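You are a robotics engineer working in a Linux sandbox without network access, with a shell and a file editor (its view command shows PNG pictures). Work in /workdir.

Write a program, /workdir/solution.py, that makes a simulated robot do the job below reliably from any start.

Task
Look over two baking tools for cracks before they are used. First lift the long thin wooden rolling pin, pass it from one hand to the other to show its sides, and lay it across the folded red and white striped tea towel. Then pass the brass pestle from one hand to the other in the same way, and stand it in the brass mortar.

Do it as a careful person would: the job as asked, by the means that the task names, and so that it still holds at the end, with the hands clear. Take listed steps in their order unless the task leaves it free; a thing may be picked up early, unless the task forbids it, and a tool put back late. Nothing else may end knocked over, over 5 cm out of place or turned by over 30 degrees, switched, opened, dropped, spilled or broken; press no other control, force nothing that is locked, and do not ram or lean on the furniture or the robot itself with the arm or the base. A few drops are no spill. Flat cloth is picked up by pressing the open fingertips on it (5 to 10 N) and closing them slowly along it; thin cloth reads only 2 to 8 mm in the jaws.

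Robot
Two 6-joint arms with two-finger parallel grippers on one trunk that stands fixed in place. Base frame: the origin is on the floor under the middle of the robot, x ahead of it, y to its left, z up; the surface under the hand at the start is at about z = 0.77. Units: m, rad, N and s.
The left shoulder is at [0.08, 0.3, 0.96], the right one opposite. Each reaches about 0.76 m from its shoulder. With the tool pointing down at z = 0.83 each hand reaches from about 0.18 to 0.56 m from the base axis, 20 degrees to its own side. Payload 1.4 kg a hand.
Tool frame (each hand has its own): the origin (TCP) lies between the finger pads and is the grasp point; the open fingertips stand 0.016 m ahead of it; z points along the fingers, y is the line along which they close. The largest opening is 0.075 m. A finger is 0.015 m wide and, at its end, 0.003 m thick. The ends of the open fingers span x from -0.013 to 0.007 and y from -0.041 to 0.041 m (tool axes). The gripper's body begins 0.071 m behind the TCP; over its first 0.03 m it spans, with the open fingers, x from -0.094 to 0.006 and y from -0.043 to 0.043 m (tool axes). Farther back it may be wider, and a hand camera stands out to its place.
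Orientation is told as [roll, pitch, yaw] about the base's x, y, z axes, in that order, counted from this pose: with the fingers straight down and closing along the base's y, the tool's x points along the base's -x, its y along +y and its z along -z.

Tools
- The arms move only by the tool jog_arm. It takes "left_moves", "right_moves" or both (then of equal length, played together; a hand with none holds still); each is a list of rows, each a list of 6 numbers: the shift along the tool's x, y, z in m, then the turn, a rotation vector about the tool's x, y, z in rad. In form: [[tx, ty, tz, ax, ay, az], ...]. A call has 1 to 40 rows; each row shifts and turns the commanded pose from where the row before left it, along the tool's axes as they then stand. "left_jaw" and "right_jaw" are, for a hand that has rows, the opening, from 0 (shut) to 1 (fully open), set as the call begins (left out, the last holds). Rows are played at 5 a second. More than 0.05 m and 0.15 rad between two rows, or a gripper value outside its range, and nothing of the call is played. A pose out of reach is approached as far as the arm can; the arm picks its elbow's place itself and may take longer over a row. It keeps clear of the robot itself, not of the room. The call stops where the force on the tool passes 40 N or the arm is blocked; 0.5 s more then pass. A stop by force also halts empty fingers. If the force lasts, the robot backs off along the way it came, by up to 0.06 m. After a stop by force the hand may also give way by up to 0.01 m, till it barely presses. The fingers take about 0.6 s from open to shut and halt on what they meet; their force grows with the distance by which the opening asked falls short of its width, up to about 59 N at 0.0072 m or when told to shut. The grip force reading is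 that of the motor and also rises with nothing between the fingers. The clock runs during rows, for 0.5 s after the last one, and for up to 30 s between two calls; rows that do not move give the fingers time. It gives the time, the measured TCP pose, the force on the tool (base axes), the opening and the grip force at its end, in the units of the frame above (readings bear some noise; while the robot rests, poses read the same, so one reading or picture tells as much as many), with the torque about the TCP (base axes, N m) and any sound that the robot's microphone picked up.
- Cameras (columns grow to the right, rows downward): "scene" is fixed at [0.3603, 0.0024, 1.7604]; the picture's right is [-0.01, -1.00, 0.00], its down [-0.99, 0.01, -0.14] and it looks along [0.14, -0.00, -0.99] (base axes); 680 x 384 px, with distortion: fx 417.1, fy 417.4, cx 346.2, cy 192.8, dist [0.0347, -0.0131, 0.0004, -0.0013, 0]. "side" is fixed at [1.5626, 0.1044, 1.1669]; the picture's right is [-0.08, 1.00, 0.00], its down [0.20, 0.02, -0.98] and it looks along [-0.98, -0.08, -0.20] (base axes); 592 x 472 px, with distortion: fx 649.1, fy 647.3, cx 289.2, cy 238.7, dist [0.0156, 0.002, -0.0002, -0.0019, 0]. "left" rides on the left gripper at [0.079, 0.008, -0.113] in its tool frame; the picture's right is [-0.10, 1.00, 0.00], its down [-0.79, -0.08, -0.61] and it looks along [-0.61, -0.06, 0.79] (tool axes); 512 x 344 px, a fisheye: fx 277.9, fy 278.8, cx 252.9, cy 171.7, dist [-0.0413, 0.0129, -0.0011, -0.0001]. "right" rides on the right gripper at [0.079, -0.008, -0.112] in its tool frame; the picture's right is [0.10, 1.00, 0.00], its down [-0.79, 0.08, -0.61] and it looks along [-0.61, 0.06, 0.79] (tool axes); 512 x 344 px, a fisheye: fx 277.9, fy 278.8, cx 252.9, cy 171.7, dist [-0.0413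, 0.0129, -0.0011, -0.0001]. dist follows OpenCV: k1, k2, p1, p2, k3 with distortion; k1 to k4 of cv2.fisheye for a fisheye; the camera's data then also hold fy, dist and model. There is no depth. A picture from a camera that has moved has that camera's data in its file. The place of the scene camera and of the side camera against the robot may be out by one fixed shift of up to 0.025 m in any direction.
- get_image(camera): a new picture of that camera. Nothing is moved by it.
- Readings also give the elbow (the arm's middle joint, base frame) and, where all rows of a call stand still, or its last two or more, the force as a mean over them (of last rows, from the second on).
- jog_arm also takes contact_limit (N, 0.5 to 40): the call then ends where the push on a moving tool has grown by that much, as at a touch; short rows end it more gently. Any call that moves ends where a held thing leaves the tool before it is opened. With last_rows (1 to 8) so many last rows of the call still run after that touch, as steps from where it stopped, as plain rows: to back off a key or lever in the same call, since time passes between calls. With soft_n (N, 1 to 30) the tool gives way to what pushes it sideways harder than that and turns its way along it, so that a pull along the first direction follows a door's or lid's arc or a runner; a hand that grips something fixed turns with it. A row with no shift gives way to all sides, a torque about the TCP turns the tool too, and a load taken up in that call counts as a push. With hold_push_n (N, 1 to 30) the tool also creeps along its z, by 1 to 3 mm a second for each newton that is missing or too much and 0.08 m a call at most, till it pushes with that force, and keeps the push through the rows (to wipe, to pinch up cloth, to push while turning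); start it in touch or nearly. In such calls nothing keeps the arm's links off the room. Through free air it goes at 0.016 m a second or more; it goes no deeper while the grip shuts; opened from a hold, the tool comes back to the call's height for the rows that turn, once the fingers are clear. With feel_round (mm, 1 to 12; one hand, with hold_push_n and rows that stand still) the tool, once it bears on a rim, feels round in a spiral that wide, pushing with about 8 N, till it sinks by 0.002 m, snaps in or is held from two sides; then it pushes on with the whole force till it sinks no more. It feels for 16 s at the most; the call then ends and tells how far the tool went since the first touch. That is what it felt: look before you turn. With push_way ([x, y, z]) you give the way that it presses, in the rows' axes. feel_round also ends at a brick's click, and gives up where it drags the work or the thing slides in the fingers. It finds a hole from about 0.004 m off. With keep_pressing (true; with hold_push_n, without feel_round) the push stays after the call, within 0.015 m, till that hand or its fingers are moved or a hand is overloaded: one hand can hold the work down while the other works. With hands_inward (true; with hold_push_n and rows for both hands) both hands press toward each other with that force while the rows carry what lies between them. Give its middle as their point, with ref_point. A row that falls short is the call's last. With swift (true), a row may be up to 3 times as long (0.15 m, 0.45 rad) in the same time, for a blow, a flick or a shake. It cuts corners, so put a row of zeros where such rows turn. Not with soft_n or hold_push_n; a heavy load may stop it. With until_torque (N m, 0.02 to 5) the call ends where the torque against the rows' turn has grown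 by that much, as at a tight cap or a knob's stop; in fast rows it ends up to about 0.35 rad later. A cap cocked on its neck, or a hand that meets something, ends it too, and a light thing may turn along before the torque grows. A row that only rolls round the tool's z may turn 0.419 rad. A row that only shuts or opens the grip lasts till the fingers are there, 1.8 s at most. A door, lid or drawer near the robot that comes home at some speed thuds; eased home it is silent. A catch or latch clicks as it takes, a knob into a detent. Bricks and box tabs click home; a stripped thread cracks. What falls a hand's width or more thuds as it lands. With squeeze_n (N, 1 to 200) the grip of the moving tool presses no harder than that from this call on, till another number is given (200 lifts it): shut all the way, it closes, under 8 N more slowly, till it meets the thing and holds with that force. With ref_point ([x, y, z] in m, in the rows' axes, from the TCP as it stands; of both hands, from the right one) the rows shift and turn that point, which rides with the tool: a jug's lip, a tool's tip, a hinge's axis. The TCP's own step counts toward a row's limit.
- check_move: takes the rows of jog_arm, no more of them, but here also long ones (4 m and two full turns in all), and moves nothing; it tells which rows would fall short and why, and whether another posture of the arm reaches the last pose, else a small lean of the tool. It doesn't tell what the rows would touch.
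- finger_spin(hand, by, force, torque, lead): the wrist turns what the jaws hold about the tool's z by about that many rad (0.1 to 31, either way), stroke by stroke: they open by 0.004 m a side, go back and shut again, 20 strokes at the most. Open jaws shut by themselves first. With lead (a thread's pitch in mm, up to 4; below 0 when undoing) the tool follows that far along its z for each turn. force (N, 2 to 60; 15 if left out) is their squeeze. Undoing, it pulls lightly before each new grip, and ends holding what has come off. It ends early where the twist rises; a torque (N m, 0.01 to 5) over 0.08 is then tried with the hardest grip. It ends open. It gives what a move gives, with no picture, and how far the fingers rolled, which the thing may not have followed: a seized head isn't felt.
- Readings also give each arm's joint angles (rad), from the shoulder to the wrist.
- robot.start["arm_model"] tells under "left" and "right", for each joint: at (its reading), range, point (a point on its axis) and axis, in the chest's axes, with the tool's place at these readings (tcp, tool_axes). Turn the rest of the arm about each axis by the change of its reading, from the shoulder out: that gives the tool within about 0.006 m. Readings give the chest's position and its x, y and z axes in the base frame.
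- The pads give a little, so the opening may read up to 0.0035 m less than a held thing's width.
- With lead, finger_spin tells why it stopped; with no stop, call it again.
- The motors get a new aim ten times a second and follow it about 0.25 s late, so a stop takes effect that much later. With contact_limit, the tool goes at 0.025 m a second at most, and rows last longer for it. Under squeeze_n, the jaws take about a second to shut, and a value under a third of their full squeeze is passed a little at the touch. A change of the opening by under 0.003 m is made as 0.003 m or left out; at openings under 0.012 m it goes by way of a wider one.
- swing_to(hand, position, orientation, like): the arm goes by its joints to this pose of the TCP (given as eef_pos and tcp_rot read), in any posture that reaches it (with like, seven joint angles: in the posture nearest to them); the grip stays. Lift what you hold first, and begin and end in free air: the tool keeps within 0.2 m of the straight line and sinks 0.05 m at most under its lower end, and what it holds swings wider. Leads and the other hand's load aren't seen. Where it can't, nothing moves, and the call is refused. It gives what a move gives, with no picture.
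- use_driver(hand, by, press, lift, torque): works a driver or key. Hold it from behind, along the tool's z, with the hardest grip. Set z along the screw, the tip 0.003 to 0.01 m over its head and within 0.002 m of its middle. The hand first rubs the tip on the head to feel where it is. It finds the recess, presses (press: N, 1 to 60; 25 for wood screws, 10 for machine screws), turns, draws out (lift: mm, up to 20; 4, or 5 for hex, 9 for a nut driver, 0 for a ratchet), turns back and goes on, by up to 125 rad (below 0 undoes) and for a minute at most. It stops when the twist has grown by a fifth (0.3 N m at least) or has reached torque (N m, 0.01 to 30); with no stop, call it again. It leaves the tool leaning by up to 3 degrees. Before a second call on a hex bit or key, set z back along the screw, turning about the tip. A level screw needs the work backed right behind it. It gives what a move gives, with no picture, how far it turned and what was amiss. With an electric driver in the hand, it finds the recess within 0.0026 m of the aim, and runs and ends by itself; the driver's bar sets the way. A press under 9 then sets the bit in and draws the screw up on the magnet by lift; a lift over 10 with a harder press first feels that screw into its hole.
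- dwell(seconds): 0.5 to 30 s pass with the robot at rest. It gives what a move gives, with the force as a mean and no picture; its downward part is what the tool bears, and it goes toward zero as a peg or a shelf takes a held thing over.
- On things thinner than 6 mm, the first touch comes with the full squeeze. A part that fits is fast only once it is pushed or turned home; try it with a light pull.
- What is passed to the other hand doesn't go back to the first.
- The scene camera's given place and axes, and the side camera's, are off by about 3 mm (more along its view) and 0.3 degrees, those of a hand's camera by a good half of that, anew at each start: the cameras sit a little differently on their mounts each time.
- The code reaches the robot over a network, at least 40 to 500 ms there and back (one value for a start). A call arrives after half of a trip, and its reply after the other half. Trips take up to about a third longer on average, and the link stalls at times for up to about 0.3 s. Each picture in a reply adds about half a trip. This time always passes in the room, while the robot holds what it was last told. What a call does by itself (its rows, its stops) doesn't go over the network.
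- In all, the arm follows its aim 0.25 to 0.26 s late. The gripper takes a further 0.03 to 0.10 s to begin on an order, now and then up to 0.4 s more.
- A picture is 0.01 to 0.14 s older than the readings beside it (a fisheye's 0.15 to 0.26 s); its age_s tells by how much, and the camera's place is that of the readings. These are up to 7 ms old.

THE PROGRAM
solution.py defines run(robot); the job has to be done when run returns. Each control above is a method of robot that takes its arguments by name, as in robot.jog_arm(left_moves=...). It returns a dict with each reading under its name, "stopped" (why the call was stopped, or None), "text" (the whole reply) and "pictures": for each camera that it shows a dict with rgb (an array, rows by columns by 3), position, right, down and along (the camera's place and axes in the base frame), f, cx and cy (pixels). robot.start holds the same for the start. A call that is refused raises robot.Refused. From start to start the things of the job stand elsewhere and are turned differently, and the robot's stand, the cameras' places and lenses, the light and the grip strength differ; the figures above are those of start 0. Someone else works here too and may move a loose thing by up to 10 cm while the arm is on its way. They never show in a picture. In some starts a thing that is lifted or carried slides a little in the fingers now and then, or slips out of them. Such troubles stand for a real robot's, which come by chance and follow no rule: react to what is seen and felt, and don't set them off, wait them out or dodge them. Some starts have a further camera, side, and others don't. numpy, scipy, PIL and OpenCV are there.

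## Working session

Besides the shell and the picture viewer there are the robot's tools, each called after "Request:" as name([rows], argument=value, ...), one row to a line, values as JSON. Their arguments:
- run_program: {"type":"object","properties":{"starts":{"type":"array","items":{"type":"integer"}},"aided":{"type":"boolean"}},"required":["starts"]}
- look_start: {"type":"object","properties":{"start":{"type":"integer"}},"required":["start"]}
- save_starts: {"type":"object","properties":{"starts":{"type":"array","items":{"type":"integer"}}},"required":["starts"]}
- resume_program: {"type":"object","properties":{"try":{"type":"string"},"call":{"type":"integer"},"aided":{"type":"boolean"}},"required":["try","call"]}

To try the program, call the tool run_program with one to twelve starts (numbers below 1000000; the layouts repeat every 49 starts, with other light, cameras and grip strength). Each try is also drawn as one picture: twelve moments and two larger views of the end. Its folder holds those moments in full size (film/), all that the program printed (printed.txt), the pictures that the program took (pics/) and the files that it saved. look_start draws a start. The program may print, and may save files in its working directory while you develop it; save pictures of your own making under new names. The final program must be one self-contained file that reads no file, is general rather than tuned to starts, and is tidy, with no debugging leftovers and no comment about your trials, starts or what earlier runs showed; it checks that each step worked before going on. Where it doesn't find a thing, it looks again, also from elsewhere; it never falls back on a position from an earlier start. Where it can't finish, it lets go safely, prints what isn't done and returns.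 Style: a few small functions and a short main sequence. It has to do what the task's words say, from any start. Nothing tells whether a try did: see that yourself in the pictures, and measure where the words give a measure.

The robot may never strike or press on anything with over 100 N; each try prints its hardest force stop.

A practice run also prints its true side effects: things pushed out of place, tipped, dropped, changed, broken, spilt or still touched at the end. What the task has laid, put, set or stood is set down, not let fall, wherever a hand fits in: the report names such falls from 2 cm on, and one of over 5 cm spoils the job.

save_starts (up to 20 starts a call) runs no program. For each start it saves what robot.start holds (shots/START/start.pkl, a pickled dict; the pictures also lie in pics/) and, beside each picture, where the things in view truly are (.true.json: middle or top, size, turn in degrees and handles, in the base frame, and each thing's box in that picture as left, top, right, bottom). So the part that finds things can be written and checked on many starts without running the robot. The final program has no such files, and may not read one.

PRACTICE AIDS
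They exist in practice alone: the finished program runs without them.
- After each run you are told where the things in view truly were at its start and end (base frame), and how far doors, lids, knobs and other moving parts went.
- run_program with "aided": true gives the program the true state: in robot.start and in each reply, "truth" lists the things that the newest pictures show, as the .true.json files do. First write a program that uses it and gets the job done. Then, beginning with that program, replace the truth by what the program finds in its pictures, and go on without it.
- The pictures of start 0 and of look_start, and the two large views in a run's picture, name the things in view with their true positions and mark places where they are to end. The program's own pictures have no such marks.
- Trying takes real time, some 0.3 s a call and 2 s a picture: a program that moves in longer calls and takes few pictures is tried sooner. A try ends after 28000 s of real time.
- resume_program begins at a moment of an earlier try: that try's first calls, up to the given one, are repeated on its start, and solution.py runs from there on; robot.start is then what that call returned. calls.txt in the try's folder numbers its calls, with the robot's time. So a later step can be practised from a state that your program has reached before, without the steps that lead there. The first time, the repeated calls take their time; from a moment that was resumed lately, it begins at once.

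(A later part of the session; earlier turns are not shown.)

```bash
cd /workdir && cat src/e_act.py
```

```text
# ---------------------------------------------------------------- moving and looking

PARKED = np.array([0.495, -0.179, 2.024, 1.057, 0.368, 0.973])
GIVE = np.array([0.0, 0.0125, 0.0125, 0.07, 0.07, 0.07])
FRICTION = np.array([0.004, 0.01, 0.012, 0.006, 0.005, 0.004])
STILL = [0.0] * 6


class Work:
    """The robot, with what is known of its arms and the table."""

    def __init__(self, robot):
        self.robot, self.table, self.receivers = robot, Table(), {}
        self.arms = left, right = Arm("left", robot.start), Arm("right", robot.start)
        left.other, right.other = right, left
        self.lattice = find_lattice(View(robot.start["pictures"]["scene"]))
        for arm in self.arms:
            self.view(arm.hand, robot.start)

    def holder(self):
        return next((arm for arm in self.arms if arm.load), None)

    def call(self, **arguments):
        """Jog the arms, and see that they were not stopped and still hold their load."""
        try:
            reply = self.robot.jog_arm(**arguments)
        except self.robot.Refused as refusal:
            raise Trouble(refusal)
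        for arm in self.arms:
            arm.read(reply)
            if arm.hand + "_moves" in arguments and (reply["stopped"] or "as far as the arm can" in reply["text"]):
                arm.aim = arm.as_read(arm.joints)
        for arm in self.arms:
            if arm.load and (arm.gap < 0.008 or f"({arm.hand} hand): the held thing left" in reply["text"]):
                shape, arm.load = arm.load[0], None
                raise Trouble(f"the {shape.name} slipped out of the {arm.hand} hand")
        if reply["stopped"]:
            raise Trouble(reply["stopped"])

    def jog(self, arm, places, axes, speed=1.0, gap=None, least_rows=0.0):
        """Command the tool through these poses, given as the robot reads them, easing in and out."""
        places, axes = np.vstack([arm.aim[0], places]), np.vstack([[arm.aim[1]], axes])
        steps = np.maximum(length(np.diff(places, axis=0)) / 0.04, length(twist(back(axes[:-1]) @ axes[1:])) / 0.12)
        marks = np.r_[0, np.cumsum(np.maximum(steps, least_rows) + 1e-6)] / speed
        count = np.arange(int(marks[-1]) + 4)
        pace = np.minimum(np.minimum((count + 1) / 2, (count[::-1] + 1) / 5), 1)
        times = np.minimum(np.r_[0, np.cumsum(pace)] / pace.sum(), 1) * marks[-1]
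        places = vector(*[np.interp(times, marks, column) for column in places.T])
        axes = Slerp(marks, Rotation.from_matrix(axes))(times).as_matrix()
        rows = np.c_[apply(back(axes[:-1]), np.diff(places, axis=0)), twist(back(axes[:-1]) @ axes[1:])].tolist() + [STILL]
        arm.aim, jaw = (places[-1], axes[-1]), {} if gap is None else {arm.hand + "_jaw": gap / JAWS}
        for first in range(0, len(rows), 40):
            self.call(**{arm.hand + "_moves": rows[first:first + 40]}, **jaw)

    def follow(self, arm, path, speed=1.0, gap=None):
        """Follow a joint path, aiming ahead by the joints' friction and the sag under the load."""
        lead = FRICTION * np.tanh(np.gradient(path, axis=0) * len(path) / 0.03)
        if arm.load:
            shape, grip = arm.load
            middle, axis = carried(grip, arm.tool(path[:, None] + 1e-3 * np.r_[np.zeros((1, 6)), np.eye(6)]))
            height = (middle + shape.balance * axis)[..., 2]
            lead += GIVE * shape.weight * (height[:, 1:] - height[:, :1]) / 1e-3
        swing = abs(np.diff(path, axis=0, prepend=path[:1])).max(1)
        self.jog(arm, *arm.as_read(path + lead), speed * (0.75 if arm.load else 1), gap, swing / 0.13)

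    def travel(self, arm, goal, gap=None):
        if abs(goal - arm.joints).max() > 0.03 or gap:
            self.follow(arm, plan_route(self.table, arm, goal), gap=gap)

    def park(self, arm):
        self.travel(arm, PARKED * [arm.side, 1, 1, 1, arm.side, arm.side], JAWS)

    def slide(self, arm, goal, tolerance=0.004, speed=0.5):
        """Take the tool straight to where the joints `goal` have it, and make up what it lags."""
        (start, begin), (end, finish) = arm.tool(), arm.tool(goal)
        t = np.linspace(0, 1, 9)[:, None]
        path = arm.reach(start + t * (end - start), spin(t * twist(finish @ begin.T)) @ begin)
        self.follow(arm, np.where(np.isfinite(path), path, arm.joints + t * (goal - arm.joints)), speed)
        end, finish = arm.as_read(goal)
        for _ in range(3):
            place, axes = arm.as_read(arm.joints)
            if length(end - place) < tolerance and length(twist(finish @ axes.T)) < 6 * tolerance:
                return
            self.jog(arm, [arm.aim[0] + np.clip(end - place, -0.012, 0.012)], [finish @ axes.T @ arm.aim[1]], speed)
        if length(end - arm.as_read(arm.joints)[0]) > 0.008 + 2 * tolerance:
            raise Trouble(f"the {arm.hand} hand is held up")

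    def jaws(self, arm, gap):
        self.call(**{arm.hand + "_moves": [STILL] * 5, arm.hand + "_jaw": gap / JAWS})

    def withdraw(self, arm, distance=0.09):
        self.slide(arm, plan_way(self.table, arm, arm.joints, arm.gap, arm.load, distance), 0.025)

    def view(self, camera, reply=None):
        """A picture from its true place, with the arms masked; a hand's also corrects its arm."""
        view = View((reply or self.robot.get_image(camera=camera))["pictures"][camera])
        for arm in self.arms:
            if arm.hand == camera:
                (read, read_axes), (place, axes) = arm.as_read(arm.joints), arm.tool()
                view.carry(read, place - read, axes @ read_axes.T)
                fix = self.lattice and register(view, self.lattice, place, max(0.06 / (1 + len(arm.fixes)), 0.015))
                view.anchored = bool(fix)
                if fix:
                    shift, turn, covariance = fix
                    view.carry(place, shift, turn)
                    arm.learn(place + shift, turn @ axes, covariance)
        view.hidden |= view.covered(np.vstack([arm.balls(arm.joints, arm.gap) for arm in self.arms]) + [0, 0, 0, 0.003])
        return view

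    def look(self, *arms):
        return [self.view(camera) for camera in [arm.hand for arm in arms] + ["scene"]][::-1]

    def find(self, views, shapes):
        """Find these things anew; returns those that are not to be seen."""
        poses, views = self.table.poses, [view for view in views if view.anchored]
        for shape in shapes:
            pose = locate(shape, views, poses, poses.pop(shape, None))
            if pose is not None:
                poses[shape] = pose
        return [shape for shape in shapes if shape not in poses]

    def make_room(self):
        """Draw each hand back from whatever it is close to, and park the empty ones."""
        for arm in sorted(self.arms, key=lambda arm: arm.load is not None):
            if not arm.load and arm.gap < OPENING - 0.005:
                self.jaws(arm, OPENING)
            if min(self.table.room(arm.body()).min(), apart(arm.body(), arm.other.body()).min()) < 0.02:
                self.withdraw(arm, 0.07)
            if not arm.load:
                self.park(arm)

    def survey(self):
        """Find all that is not held, if need be from further places, and chart the table."""
        self.make_room()
        self.lattice = self.lattice or find_lattice(self.view("scene"))
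        if not self.lattice:
            raise Trouble("the tablecloth is not to be seen")
        views, holder = self.look(*self.arms), self.holder()
        missing = self.find(views, [shape for shape in (TOWEL, MORTAR, PIN, PESTLE) if not holder or shape is not holder.load[0]])
        for ahead, aside in ((0.65, 0.05), (0.45, 0.0), (0.6, 0.3)):
            for arm in self.arms:
                if missing and arm is not holder:
                    self.travel(arm, plan_watch(self.table, arm, np.array([ahead, aside * arm.side, TABLE]), AHEAD))
                    missing = self.find(self.look(arm), missing)
                    self.park(arm)
        if missing:
            raise Trouble(f"the {missing[0].name} is not to be seen")
        if not holder:
            self.table.chart([view for view in views if view.anchored], self.lattice)


# ---------------------------------------------------------------- the steps

def check_grip(work, arm, views):
    """See how the rod really lies in the fingers; returns how far it is from where it was."""
    shape, before = arm.load
    arm.load = shape, find_held(shape, before, arm.tool(), views, work.table.poses) or before
    return length(arm.load[1][0] - before[0])


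def check_place(work, shape, views):
    """Find a resting thing again; returns how far it is from where it was."""
    before = work.table.poses[shape]
    if work.find(views, [shape]):
        raise Trouble(f"the {shape.name} is no longer to be seen")
    return length(work.table.poses[shape][0] - before[0])


def approach(work, arm, plan, look):
    """Wait short of the planned joints and look, until the plan holds; returns its joints."""
    moved = np.inf
    for _ in range(5):
        cost, goal = plan()[:2]
        if cost > BLOCKED:
            raise NoWay(f"the place is out of the {arm.hand} hand's reach")
        short = plan_way(work.table, arm, goal, arm.gap if arm.load else OPENING, arm.load, 0.09)
        if moved < 0.015 and abs(short - arm.joints).max() < 0.35:
            work.slide(arm, short, 0.008)
            return goal
        work.travel(arm, short, None if arm.load else OPENING)
        moved = look()
    raise Trouble("the things keep moving")


def clasp(work, arm, shape, pose):
    work.jaws(arm, 0.0)
    if not 0.012 < arm.gap < 0.034:
        work.jaws(arm, OPENING)
        raise Trouble(f"the {arm.hand} hand missed the {shape.name}")
    middle, axis = in_hand(pose, arm.tool())
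    arm.load = shape, (middle * [1, 0, 1], unit(axis * [1, 0, 1]))


def choose_grasp(work, shape):
    """The arm and the grips for lifting a rod. One that has been passed stays with its receiver."""
    table, rest, receiver = work.table, work.table.without(shape), work.receivers.get(shape)
    for grips in ([PUTTING_GRIPS[shape]] if shape is PESTLE else []) + [LIFTING_GRIPS[shape]]:
        if receiver and plan_take(table, receiver, shape, *grips)[0] + plan_goal(rest, receiver, shape)[0] < BLOCKED:
            return receiver, grips
    work.receivers.pop(shape, None)
    return min(work.arms, key=lambda arm: plan_take(table, arm, shape, *grips)[0] + plan_goal(rest, arm.other, shape)[0]), grips


def lift(work, shape):
    arm, grips = choose_grasp(work, shape)
    goal = approach(work, arm, lambda: plan_take(work.table, arm, shape, *grips),
                    lambda: check_place(work, shape, work.look(arm)))
    work.slide(arm, goal, 0.0025)
    clasp(work, arm, shape, work.table.poses[shape])
    del work.table.poses[shape]
    work.withdraw(arm, 0.11)
    check_grip(work, arm, work.look(*work.arms))


def hand_over(work, giver):
    table, taker, (shape, (middle, axis)) = work.table, giver.other, giver.load
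    if shape is PIN and middle @ axis < 0:
        giver.load = shape, (middle, -axis)
    grip = plan_goal(table, taker, shape)[2]
    giving, taking = plan_meeting(table, giver, grip)
    work.travel(giver, giving)

    def short_by(distance):
        place, axes = holding(grip, carried(giver.load[1], giver.tool()), taker.tool(taking)[1][:, 2])
        joints = taker.reach(place - distance * axes[:, 2], axes)
        if strain(table, taker, joints[None], OPENING, None, giver.body())[0] > BLOCKED:
            raise NoWay(f"the {taker.hand} hand cannot get at the {shape.name}")
        return joints

    work.travel(taker, short_by(0.07), OPENING)
    check_grip(work, giver, work.look(giver, taker))
    work.slide(taker, short_by(0.06), 0.006)
    work.slide(taker, short_by(0.0), 0.003)
    clasp(work, taker, shape, carried(giver.load[1], giver.tool()))
    giver.load, work.receivers[shape] = None, taker
    work.jaws(giver, OPENING)
    work.withdraw(giver, 0.08)
    work.park(giver)


def touch_down(work, arm, goal):
    """Stop just above the goal, then let the arm slacken so that the support takes the weight."""
    place, axes = arm.tool(goal)
    above = arm.reach(place + 0.005 * UP, axes)
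    work.slide(arm, np.where(np.isfinite(above), above, goal), 0.003)
    height = arm.tool()[0][2] - place[2]
    place, axes = arm.as_read(arm.joints)
    work.jog(arm, [place - (height + 0.007) * UP], [axes], 0.1)


def release(work, arm):
    shape, grip = arm.load
    work.table.poses[shape], arm.load = carried(grip, arm.tool()), None
    work.jaws(arm, OPENING)
    work.withdraw(arm)


def lay_aside(work, arm):
    """Lay the load on a free part of the table."""
    work.make_room()
    check_grip(work, arm, work.look(*work.arms))
    (shape, grip), table = arm.load, work.table
    centre = np.array([0.5, 0.1 * arm.side, TABLE])
    plan = plan_put(table, arm, shape, *lying_at(table, arm, shape, centre, 0.25, 0.7), grip)
    touch_down(work, arm, approach(work, arm, lambda: plan, lambda: 0.0))
    release(work, arm)


def put(work, arm):
    shape, table, watcher = arm.load[0], work.table, arm.other
    target = TOWEL if shape is PIN else MORTAR

    def check():
        views = work.look(arm, watcher)
        return max(check_grip(work, arm, views), check_place(work, target, views))

    def watch():
        point = (table.poses[target][0] + carried(arm.load[1], arm.tool())[0]) / 2
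        work.travel(watcher, plan_watch(table, watcher, point, arm.tool()[1][:, 1]), JAWS)
        return check()

    touch_down(work, arm, approach(work, arm, lambda: plan_goal(table, arm, shape, arm.load[1]), watch))
    if check() > (0.025 if shape is PIN else 0.015):
        raise Trouble(f"the {shape.name} or the {target.name} has shifted")
    release(work, arm)


def undone(work):
    """The tools that have not yet been passed and put in their places."""
    poses = work.table.poses
    placed = {PIN: PIN in poses and TOWEL in poses and on_towel(poses[PIN][0], poses[TOWEL], 0.035),
              PESTLE: PESTLE in poses and poses[PESTLE][1][2] > 0.6}
    return [shape for shape in placed if not (placed[shape] and shape in work.receivers)]


def attempt(step, *arguments):
    try:
        return step(*arguments)
    except (Trouble, ValueError) as trouble:
        print("Trouble:", trouble)


def advance(work):
    """Look round and take the next tool as far as it will go; returns whether all is done."""
    work.survey()
    if not work.holder():
        if not undone(work):
            return True
        lift(work, undone(work)[0])
    try:
        if work.holder() is not work.receivers.get(work.holder().load[0]):
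            hand_over(work, work.holder())
        put(work, work.holder())
    except NoWay as trouble:
        print("Trouble:", trouble)
        if work.holder():
            lay_aside(work, work.holder())


def run(robot):
    work = Work(robot)
    if any(attempt(advance, work) for _ in range(12)):
        return
    if work.holder():
        attempt(lay_aside, work, work.holder())
    attempt(work.survey)
    for shape in undone(work):
        print(f"Not done: the {shape.name} has not been passed over and put in its place.")
```

```bash
cd /workdir && cat src/d_plan.py src/b_kin.py
```

```text
# ---------------------------------------------------------------- planning

TRUNK = [([0.08, 0, 0.868], [0.12, 0.42, 0.028]), ([0, 0, 1.2], [0.06, 0.06, 0.5])]
OPENING, BLOCKED = 0.05, 1000.0
FINGERTIPS = np.array([[x, y * (OPENING / 2 + 0.003), 0.017, 0] for x in (-0.008, 0.007) for y in (-1, 1)])


class Table:
    """The things of the job where they rest, and maps of the table top and the clutter on it."""

    def __init__(self):
        self.poses = {}
        self.clutter, self.edge = np.full((2, *GRID.shape[:2]), -0.01)

    def chart(self, views, lattice):
        """Whatever is not bare cloth, a known thing or beyond the table's edge counts as clutter."""
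        def signed(mask):
            return (distance_transform_edt(mask) - distance_transform_edt(~mask)) * CELL

        free = bare_cloth(views, lattice)
        hull = cv2.convexHull(cv2.findNonZero(morph(free, cv2.MORPH_OPEN, 0.04 / CELL).astype(np.uint8)))
        self.edge = signed(cv2.fillConvexPoly(np.zeros(free.shape, np.uint8), hull, 1) > 0)
        for view in views:
            free |= (self.edge < 0.025) & (view.from_above(view.yellow > 0.1 if view.fisheye else view.light < 9, TABLE) > 0.5)
        points = vector(GRID[..., 0], GRID[..., 1], TABLE)
        for shape, pose in self.poses.items():
            for z in (0.0, shape.height, 2 * pose[0][2] - 2 * TABLE):
                free |= self.distance(shape, points + (views[0].place - points) * z / (views[0].place[2] - TABLE)) < 0.022
        self.clutter = signed(morph(free, cv2.MORPH_CLOSE, 0.015 / CELL) > 0) - 0.008

    def without(self, shape):
        rest = copy(self)
        rest.poses = {other: pose for other, pose in self.poses.items() if other is not shape}
        return rest

    @staticmethod
    def at(chart, points):
        cell = ((points[..., :2] - GRID[0, 0]) / CELL).round().astype(int).clip(0, np.array(chart.shape) - 1)
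        return chart[cell[..., 0], cell[..., 1]]

    def distance(self, shape, points, wall=1.0):
        middle, axis = self.poses[shape]
        along, across, third = np.moveaxis((points - middle) @ frame(axis, UP + 1e-3 * AHEAD), -1, 0)
        if shape is TOWEL:
            return outside(abs(along) - shape.s[-1], abs(across) - shape.r[0], abs(third) - shape.height)
        radial = np.hypot(across, third) - np.interp(along, shape.s, shape.r)
        return outside(np.maximum(radial, -radial - wall), abs(along) - shape.s[-1])

    def room(self, balls):
        """The gap between each ball and the table, whatever is on it and the robot's trunk.
        Clutter is only roughly known, so it never quite bars the way."""
        points = balls[..., :3]
        clutter = outside(self.at(self.clutter, points), points[..., 2] - CLUTTER_TOP)
        gaps = [points[..., 2] - TABLE, np.maximum(clutter, balls[..., 3] - 0.004)]
        gaps += [outside(*np.moveaxis(abs(points - middle) - half, -1, 0)) for middle, half in TRUNK]
        gaps += [self.distance(shape, points, 0.007 if shape is MORTAR else 1.0) for shape in self.poses]
        return np.minimum.reduce(gaps) - balls[..., 3]

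    def hazard(self, points):
        """How bad a place it is to hold something over: near the edge, or near other things."""
        below = points * [1, 1, 0] + TABLE * UP
        gaps = [self.at(self.clutter, below)] + [self.distance(shape, below) for shape in self.poses if shape is not TOWEL]
        return 5 * ramp(self.at(self.edge, below), 0.15, 0.0) + sum(3 * ramp(gap, 0.12, 0.0) ** 2 for gap in gaps)


def strain(table, arm, joints, gap, load=None, partner=None):
    """What it costs to stand so near the joints' ends, the things around and the partner's balls."""
    slack = np.minimum(joints - LIMITS[0], LIMITS[1] - joints)
    cost, fits = np.full(slack.shape[:-1], np.inf), (slack > 0).all(-1)
    balls = arm.balls(joints[fits], gap)
    room, links = np.full(balls.shape[:-1], np.inf), balls.shape[1] - 2 * len(FINGER)
    if load:
        grip = [np.broadcast_to(part, fits.shape + (3,))[fits] for part in load[1]]
        rod = rod_balls(load[0], carried(grip, arm.tool(joints[fits])))
        room = np.concatenate([room, apart(rod, balls[:, :links])], 1)
        balls = np.concatenate([balls, rod], 1)
    if partner is not None:
        room = np.minimum(room, apart(balls, partner if partner.ndim == 2 else partner[fits]))
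    room = np.minimum(room, table.room(balls))
    cost[fits] = ((np.maximum(1 - room / 0.04, 0) ** 3).sum(1) + 12 * ramp(room[:, :links].min(1), 0.025, -0.005) ** 2
                  + 2 * ramp(room.min(1), 0.0, -0.005) ** 2 + BLOCKED * (room.min(1) < -0.005)
                  + 8 * (ramp(slack[fits], 0.3, 0) ** 3).sum(1))
    return cost


def cheapest(trial, bounds, count=2500, rounds=5):
    """Evolve parameters within their bounds to the least cost. trial(*parameters) gives the costs
    and further arrays; those of the best are returned."""
    random, (low, high) = np.random.default_rng(0), np.array(bounds, float).T
    x = np.vstack([(low + high) / 2, random.uniform(low, high, (3 * count, len(low)))])
    for size in 0.12 * 0.55 ** np.arange(rounds):
        elite = x[np.argsort(trial(*x.T)[0])[:max(count // 80, 5)]]
        young = random.choice(elite, count // 3) + random.normal(size=(count // 3, len(low))) * size * (high - low)
        x = np.vstack([elite, young.clip(low, high)])
    results = trial(*x.T)
    return [result[np.argmin(results[0])] for result in results]


def travel_cost(arm, joints):
    return 0.4 * np.nan_to_num(length(joints - arm.joints))


def plan_way(table, arm, joints, gap, load, distance):
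    """The joints at the far end of the freest straight way out from `joints`."""
    place, axes = arm.tool(joints)

    def trial(*direction):
        way = unit(vector(*direction))
        path = arm.reach(place + way[:, None] * np.linspace(0, distance, 9)[1:, None], axes)
        cost = strain(table, arm, path, gap, load, arm.other.body())
        return np.minimum(cost, 100 + cost / 100).mean(1) + 4 * (way @ axes[:, 1]) ** 2 - way @ (UP - axes[:, 2]), path[:, -1]

    cost, end = cheapest(trial, [(-1, 1)] * 3, 150, 4)
    if not np.isfinite(cost):
        raise NoWay(f"the {arm.hand} hand has no straight way there")
    return end


def plan_route(table, arm, goal):
    """A joint path to the goal, bent where it has to be, and with room for the load to sag."""
    t = np.linspace(0, 1, 26)[:, None]

    def trial(*bends):
        first, second = vector(*bends[:6])[:, None], vector(*bends[6:])[:, None]
        path = arm.joints + t * (goal - arm.joints) + np.sin(np.pi * t) * first + np.sin(2 * np.pi * t) * second
        cost = strain(table, arm, path[:, 1:-1], arm.gap, arm.load, arm.other.body()).sum(1)
        if arm.load:
            sagging = rod_balls(arm.load[0], carried(arm.load[1], arm.tool(path[:, 1:-1]))) - [0, 0, 0.05, 0]
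            cost += ramp(table.room(sagging).min(2), 0.02, -0.02).sum(1)
        return cost + 6 * (length(first) + 2 * length(second))[:, 0], cost, path

    _, cost, path = trial(*np.zeros((12, 1)))
    if cost[0] < 4:
        return path[0]
    _, cost, path = cheapest(trial, [(-0.6, 0.6)] * 6 + [(-0.2, 0.2)] * 6, 100)
    if cost > BLOCKED:
        raise NoWay(f"the {arm.hand} arm has no free way")
    return path


def plan_take(table, arm, shape, stations, leans, ways):
    """Cost and joints of the best grasp on a lying rod, with the fingertips down beside it."""
    pose = table.poses[shape]

    def trial(station, lean, way, tilt):
        toward = tilt[:, None] * np.cross(UP, pose[1]) - UP
        place, axes = holding(grip_at(station, lean, way), pose, toward)
        depth = (placed(FINGERTIPS, place, axes)[..., 2].min(1) - pose[0][2] + shape.height) / axes[:, 2, 2]
        joints = arm.reach(place - depth[:, None] * axes[..., 2], axes)
        return (strain(table, arm, joints, OPENING) + travel_cost(arm, joints) + (tilt / 0.08) ** 2 + ((lean - np.mean(leans)) / 0.4) ** 2
                + ((station - np.mean(stations)) / np.ptp(stations) * 12) ** 2), joints

    return cheapest(trial, [stations, leans, ways, (-0.3, 0.3)])


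def plan_put(table, arm, shape, rest, bounds, grip=None):
    """Cost, joints and grip to set a rod down. rest(*parameters) gives its pose, the way to point
    the fingers and a cost; without a grip, the best one is sought too."""
    def trial(station, lean, way, *parameters):
        held = grip or grip_at(station, lean, way)
        pose, toward, cost = rest(*parameters)
        joints = arm.reach(*holding(held, pose, toward))
        cost = cost + strain(table, arm, joints, OPENING, (shape, held)) + travel_cost(arm, joints)
        if grip is None:
            cost = cost + ((station - np.mean(stations)) / np.ptp(stations) * 3) ** 2 + ((lean - np.mean(leans)) / 0.4) ** 2
        return cost, joints, *np.broadcast_arrays(*held, joints[:, :3])[:2]

    stations, leans, ways = PUTTING_GRIPS[shape]
    cost, joints, *held = cheapest(trial, [stations, leans, ways] + bounds)
    return cost, joints, held


def lying_at(table, arm, shape, centre, play, steepest=0.0):
    """Ways to lay a rod down within `play` of `centre`, well away from the other things; the
    pestle with its head to the arm, as it has to lie to be taken for standing up. If it cannot
    be held level, one end may be set down first."""
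    def rest(x, y, heading, tilt, steep):
        rise = steepest * (ramp(steep, 0.5, 1) - ramp(-steep, 0.5, 1))
        axis = np.sqrt(1 - rise ** 2)[:, None] * level(heading) + rise[:, None] * UP
        middle = centre + vector(x, y, shape.height + abs(rise) * shape.s[-1])
        cost = (6 * (x * x + y * y) / play ** 2 + (tilt / 0.15) ** 2 + 200 * abs(rise)
                + 50 * ramp(table.at(table.edge, middle), 0.07, 0.0))
        if shape is PESTLE:
            cost = cost - 5 * (axis * unit(middle - arm.root)).sum(1)
        for other in {MORTAR, PESTLE} & set(table.poses) - {shape}:
            gap = table.distance(other, rod_balls(shape, (middle, axis))[..., :3]).min(1)
            cost = cost + 8 * ramp(gap, 0.14, 0.0) ** 2
        return (middle, axis), tilt[:, None] * np.cross(UP, axis) - UP, cost

    return rest, [(-play, play), (-play, play), (-4, 4), (-0.5, 0.5), (-1, 1)]


def standing_in(table, arm):
    """Ways to stand the pestle in the mortar; off centre or leaning only where reach demands it."""
    floor = np.r_[table.poses[MORTAR][0][:2], MORTAR_FLOOR]
    inward = unit((arm.root - floor) * [1, 1, 0])

    def rest(offset, tilt, heading):
        axis = unit(UP + np.maximum(tilt, 0)[:, None] * inward)
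        middle = floor + offset[:, None] * inward + PESTLE.s[-1] * axis
        return (middle, axis), level(heading), (offset / 0.006) ** 2 + 150 * np.maximum(tilt, 0)

    return rest, [(0, 0.012), (-0.4, 0.3), (-2, 2)]


def plan_goal(table, arm, shape, grip=None):
    if shape is PESTLE:
        return plan_put(table, arm, shape, *standing_in(table, arm), grip)
    return plan_put(table, arm, shape, *lying_at(table, arm, shape, np.r_[table.poses[TOWEL][0][:2], TOWEL_TOP], 0.025), grip)


def plan_meeting(table, giver, grip):
    """Joints of the giver and the taker at which the taker gets this grip, low over the table."""
    taker, (shape, given) = giver.other, giver.load

    def trial(x, y, z, heading, slope, giver_roll, taker_roll):
        pose = vector(x, y, z), unit(level(heading) + np.tan(slope)[:, None] * UP)
        around = frame(pose[1], UP)
        tools = [holding(held, pose, apply(around, vector(0.0, np.sin(roll), np.cos(roll))))
                 for held, roll in ((given, giver_roll), (grip, taker_roll))]
        giving, taking = giver.reach(*tools[0]), taker.reach(*tools[1])
        waiting = taker.reach(tools[1][0] - 0.07 * tools[1][1][..., 2], tools[1][1])
        fits = np.all([((q > LIMITS[0]) & (q < LIMITS[1])).all(1) for q in (giving, taking, waiting)], 0)
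        cost, mine = np.full(len(x), np.inf), giver.balls(giving[fits], giver.gap)
        cost[fits] = (strain(table, giver, giving[fits], giver.gap, giver.load)
                      + strain(table, taker, taking[fits], OPENING, (shape, grip), mine)
                      + strain(table, taker, waiting[fits], OPENING, None, mine))
        cost += (travel_cost(giver, giving) + travel_cost(taker, taking) + ((z - 0.9) / 0.04) ** 2
                 + table.hazard(pose[0]) + 2 * np.cos(giver_roll - taker_roll) ** 4)
        return cost, giving, taking

    cost, giving, taking = cheapest(trial, [(0.35, 0.65), (-0.2, 0.2), (0.88, 1.05), (-4, 4), (-0.6, 1.2),
                                            (-2.2, 2.2), (-2.2, 2.2)], 4000, 6)
    if cost > BLOCKED:
        raise NoWay(f"the hands cannot meet at the {shape.name}")
    return giving, taking


def plan_watch(table, arm, point, along):
    """Joints from which the hand camera sees a point between the fingers, best along a given line."""
    gaze = unit(UP - 0.5 * AHEAD)

    def trial(distance, heading, slope):
        look = unit(level(heading) - slope[:, None] * UP)
        axes = frame(look, -UP) @ frame(gaze, AHEAD).T
        joints = arm.reach(point - distance[:, None] * look - axes @ CAMERA, axes)
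        return (3 * strain(table, arm, joints, JAWS, None, arm.other.body()) + travel_cost(arm, joints)
                + ((distance - 0.38) / 0.05) ** 2 + ((slope - 0.55) / 0.3) ** 2 - 4 * abs(level(heading) @ along)), joints

    cost, joints = cheapest(trial, [(0.3, 0.6), (-2, 2), (0.3, 1.2)], 600)
    return joints if cost < BLOCKED else arm.joints


# Stations, leans and ways of the grips with which a rod is first lifted, and last set down.
LIFTING_GRIPS = {PIN: [(-0.17, 0.17), (-0.4, 0.8), (-1, 1)], PESTLE: [(-0.05, 0.018), (-0.2, 1.1), (-1, 1)]}
PUTTING_GRIPS = {PIN: [(0.085, 0.14), (-0.1, 0.55), (-1, 1)], PESTLE: [(0.028, 0.042), (-0.25, 0.15), (1, 1)]}


# ---------------------------------------------------------------- the arms

LIMITS = np.array([[-2.5, -1.535, 0.36, -1.535, -1.535, -2.059], [2.5, 2.059, 3.054, 1.535, 1.535, 2.059]])
JOINT_AXES = (2, 1, 1, 1, 0, 2)
LINKS = np.array([[20, 0, 0], [0, 0, 264], [-60, 0, 245], [0, 0, 74], [0, 0, 0], [44, 0, 166.4]]) / 1000
CAMERA, JAWS = np.array([0.079, 0, -0.113]), 0.075

# Balls (x, y, z, radius in mm) that cover a finger, with y counted from its pad, and the links.
FINGER = np.array([[0, 2, 10, 6], [-3, 5, -2, 9], [-17, 5, -8, 9], [-3, 9, -18, 11], [-30, 9, -22, 11],
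                   [-5, 12, -38, 13], [-45, 12, -38, 13], [-7, 12, -60, 14], [-40, 12, -60, 14],
                   [-64, 12, -50, 13], [-85, 12, -64, 14]]) / 1000
COVER = {1: [[0, 0, z, 50] for z in (0, -66, -132, -198)],
         2: [[0, 0, z, 46] for z in (0, -61, -122, -184)],
         3: [[0, 0, 0, 42], [-60, 0, 0, 42]],
         5: [[x, y, -88, 22] for x in (-14, -46, -78) for y in (-24, 24)]
         + [[-44, 0, -125, 42], [15, 0, -124, 10], [45, 0, -124, 10], [85, 0, -120, 22]]}


class Arm:
    """An arm and what it holds. Its joints read with offsets and its root is shifted; this error
    is learnt from the hand camera."""

    def __init__(self, hand, reply):
        self.hand, self.side = hand, 1 if hand == "left" else -1
        self.root = np.array([0.06, 0.3 * self.side, 0.96])
        self.error, self.fixes = np.zeros(9), []
        self.load = self.other = None
        self.read(reply)
        self.aim = self.as_read(self.joints)

    def read(self, reply):
        q, sign = reply[self.hand + "_joint angles"], -self.side
        self.joints = np.array([sign * q[0], q[1], q[3], q[4], sign * (q[5] - np.pi / 2), sign * q[6]])
        self.gap = reply[self.hand + "_finger_gap"]

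    def chain(self, joints, error):
        """The far end and the axes of each link."""
        place, axes, frames = self.root + error[6:], np.eye(3), []
        for axis, link, angle in zip(JOINT_AXES, LINKS, np.moveaxis(joints + error[:6], -1, 0)):
            axes = axes @ about(axis, angle)
            place = place + axes @ link
            frames.append((place, axes))
        return frames

    def tool(self, joints=None):
        return self.chain(self.joints if joints is None else joints, self.error)[-1]

    def as_read(self, joints):
        return self.chain(joints, np.zeros(9))[-1]

    def reach(self, place, axes):
        """Joint readings for tool poses; NaN where the arm is too short."""
        x, y, z = np.moveaxis(place - axes @ LINKS[5] - self.root - self.error[6:], -1, 0)
        yaw = np.arctan2(y, x)
        hand = about(2, -yaw) @ axes
        pitch = np.arctan2(hand[..., 0, 2], hand[..., 2, 2]) % (2 * np.pi)
        out = np.hypot(x, y) - LINKS[0, 0] - LINKS[3, 2] * np.sin(pitch)
        up = z - LINKS[3, 2] * np.cos(pitch)
        upper, fore = length(LINKS[1:3])
        with np.errstate(invalid="ignore"):
            bend = np.arccos((out ** 2 + up ** 2 - upper ** 2 - fore ** 2) / (2 * upper * fore))
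        shoulder = np.arctan2(out, up) - np.arctan2(fore * np.sin(bend), upper + fore * np.cos(bend))
        elbow = bend - np.arctan2(LINKS[2, 0], LINKS[2, 2])
        swivel, roll = -np.arcsin(hand[..., 1, 2].clip(-1, 1)), np.arctan2(hand[..., 1, 0], hand[..., 1, 1])
        return vector(yaw, shoulder, elbow, pitch - shoulder - elbow, swivel, roll) - self.error[:6]

    def balls(self, joints, gap):
        """Balls that cover the links and, last, the fingers."""
        frames, finger = self.chain(joints, self.error), FINGER + [0, gap / 2, 0, 0]
        parts = [placed(np.array(balls) / 1000, *frames[link]) for link, balls in COVER.items()]
        return np.concatenate(parts + [placed(finger * [1, sign, 1, 1], *frames[5]) for sign in (1, -1)], -2)

    def body(self):
        """Balls that cover the arm and its load as they are now."""
        load = [rod_balls(self.load[0], carried(self.load[1], self.tool()))] if self.load else []
        return np.concatenate([self.balls(self.joints, self.gap)] + load)

    def learn(self, place, axes, covariance):
        """Take in a true pose of the tool at the present joints; the newest counts most."""
        self.fixes.append((self.joints, place, axes, covariance))
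        joints, places, turns, covariances = map(np.array, zip(*self.fixes))
        doubt = np.r_[np.full(len(joints) - 1, 3.0), 1][:, None, None] * np.diag(np.repeat([0.001, 0.004], 3))
        weights = np.linalg.inv(np.linalg.cholesky(covariances + doubt ** 2))

        def misses(error):
            p, R = self.chain(joints, error)[-1]
            return np.r_[apply(weights, np.c_[p - places, twist(R @ back(turns))]).ravel(),
                         error / [0.03, 0.03, 0.03, 0.05, 0.05, 0.05, 0.02, 0.02, 0.012]]

        self.error = least_squares(misses, self.error, x_scale=0.01).x
```

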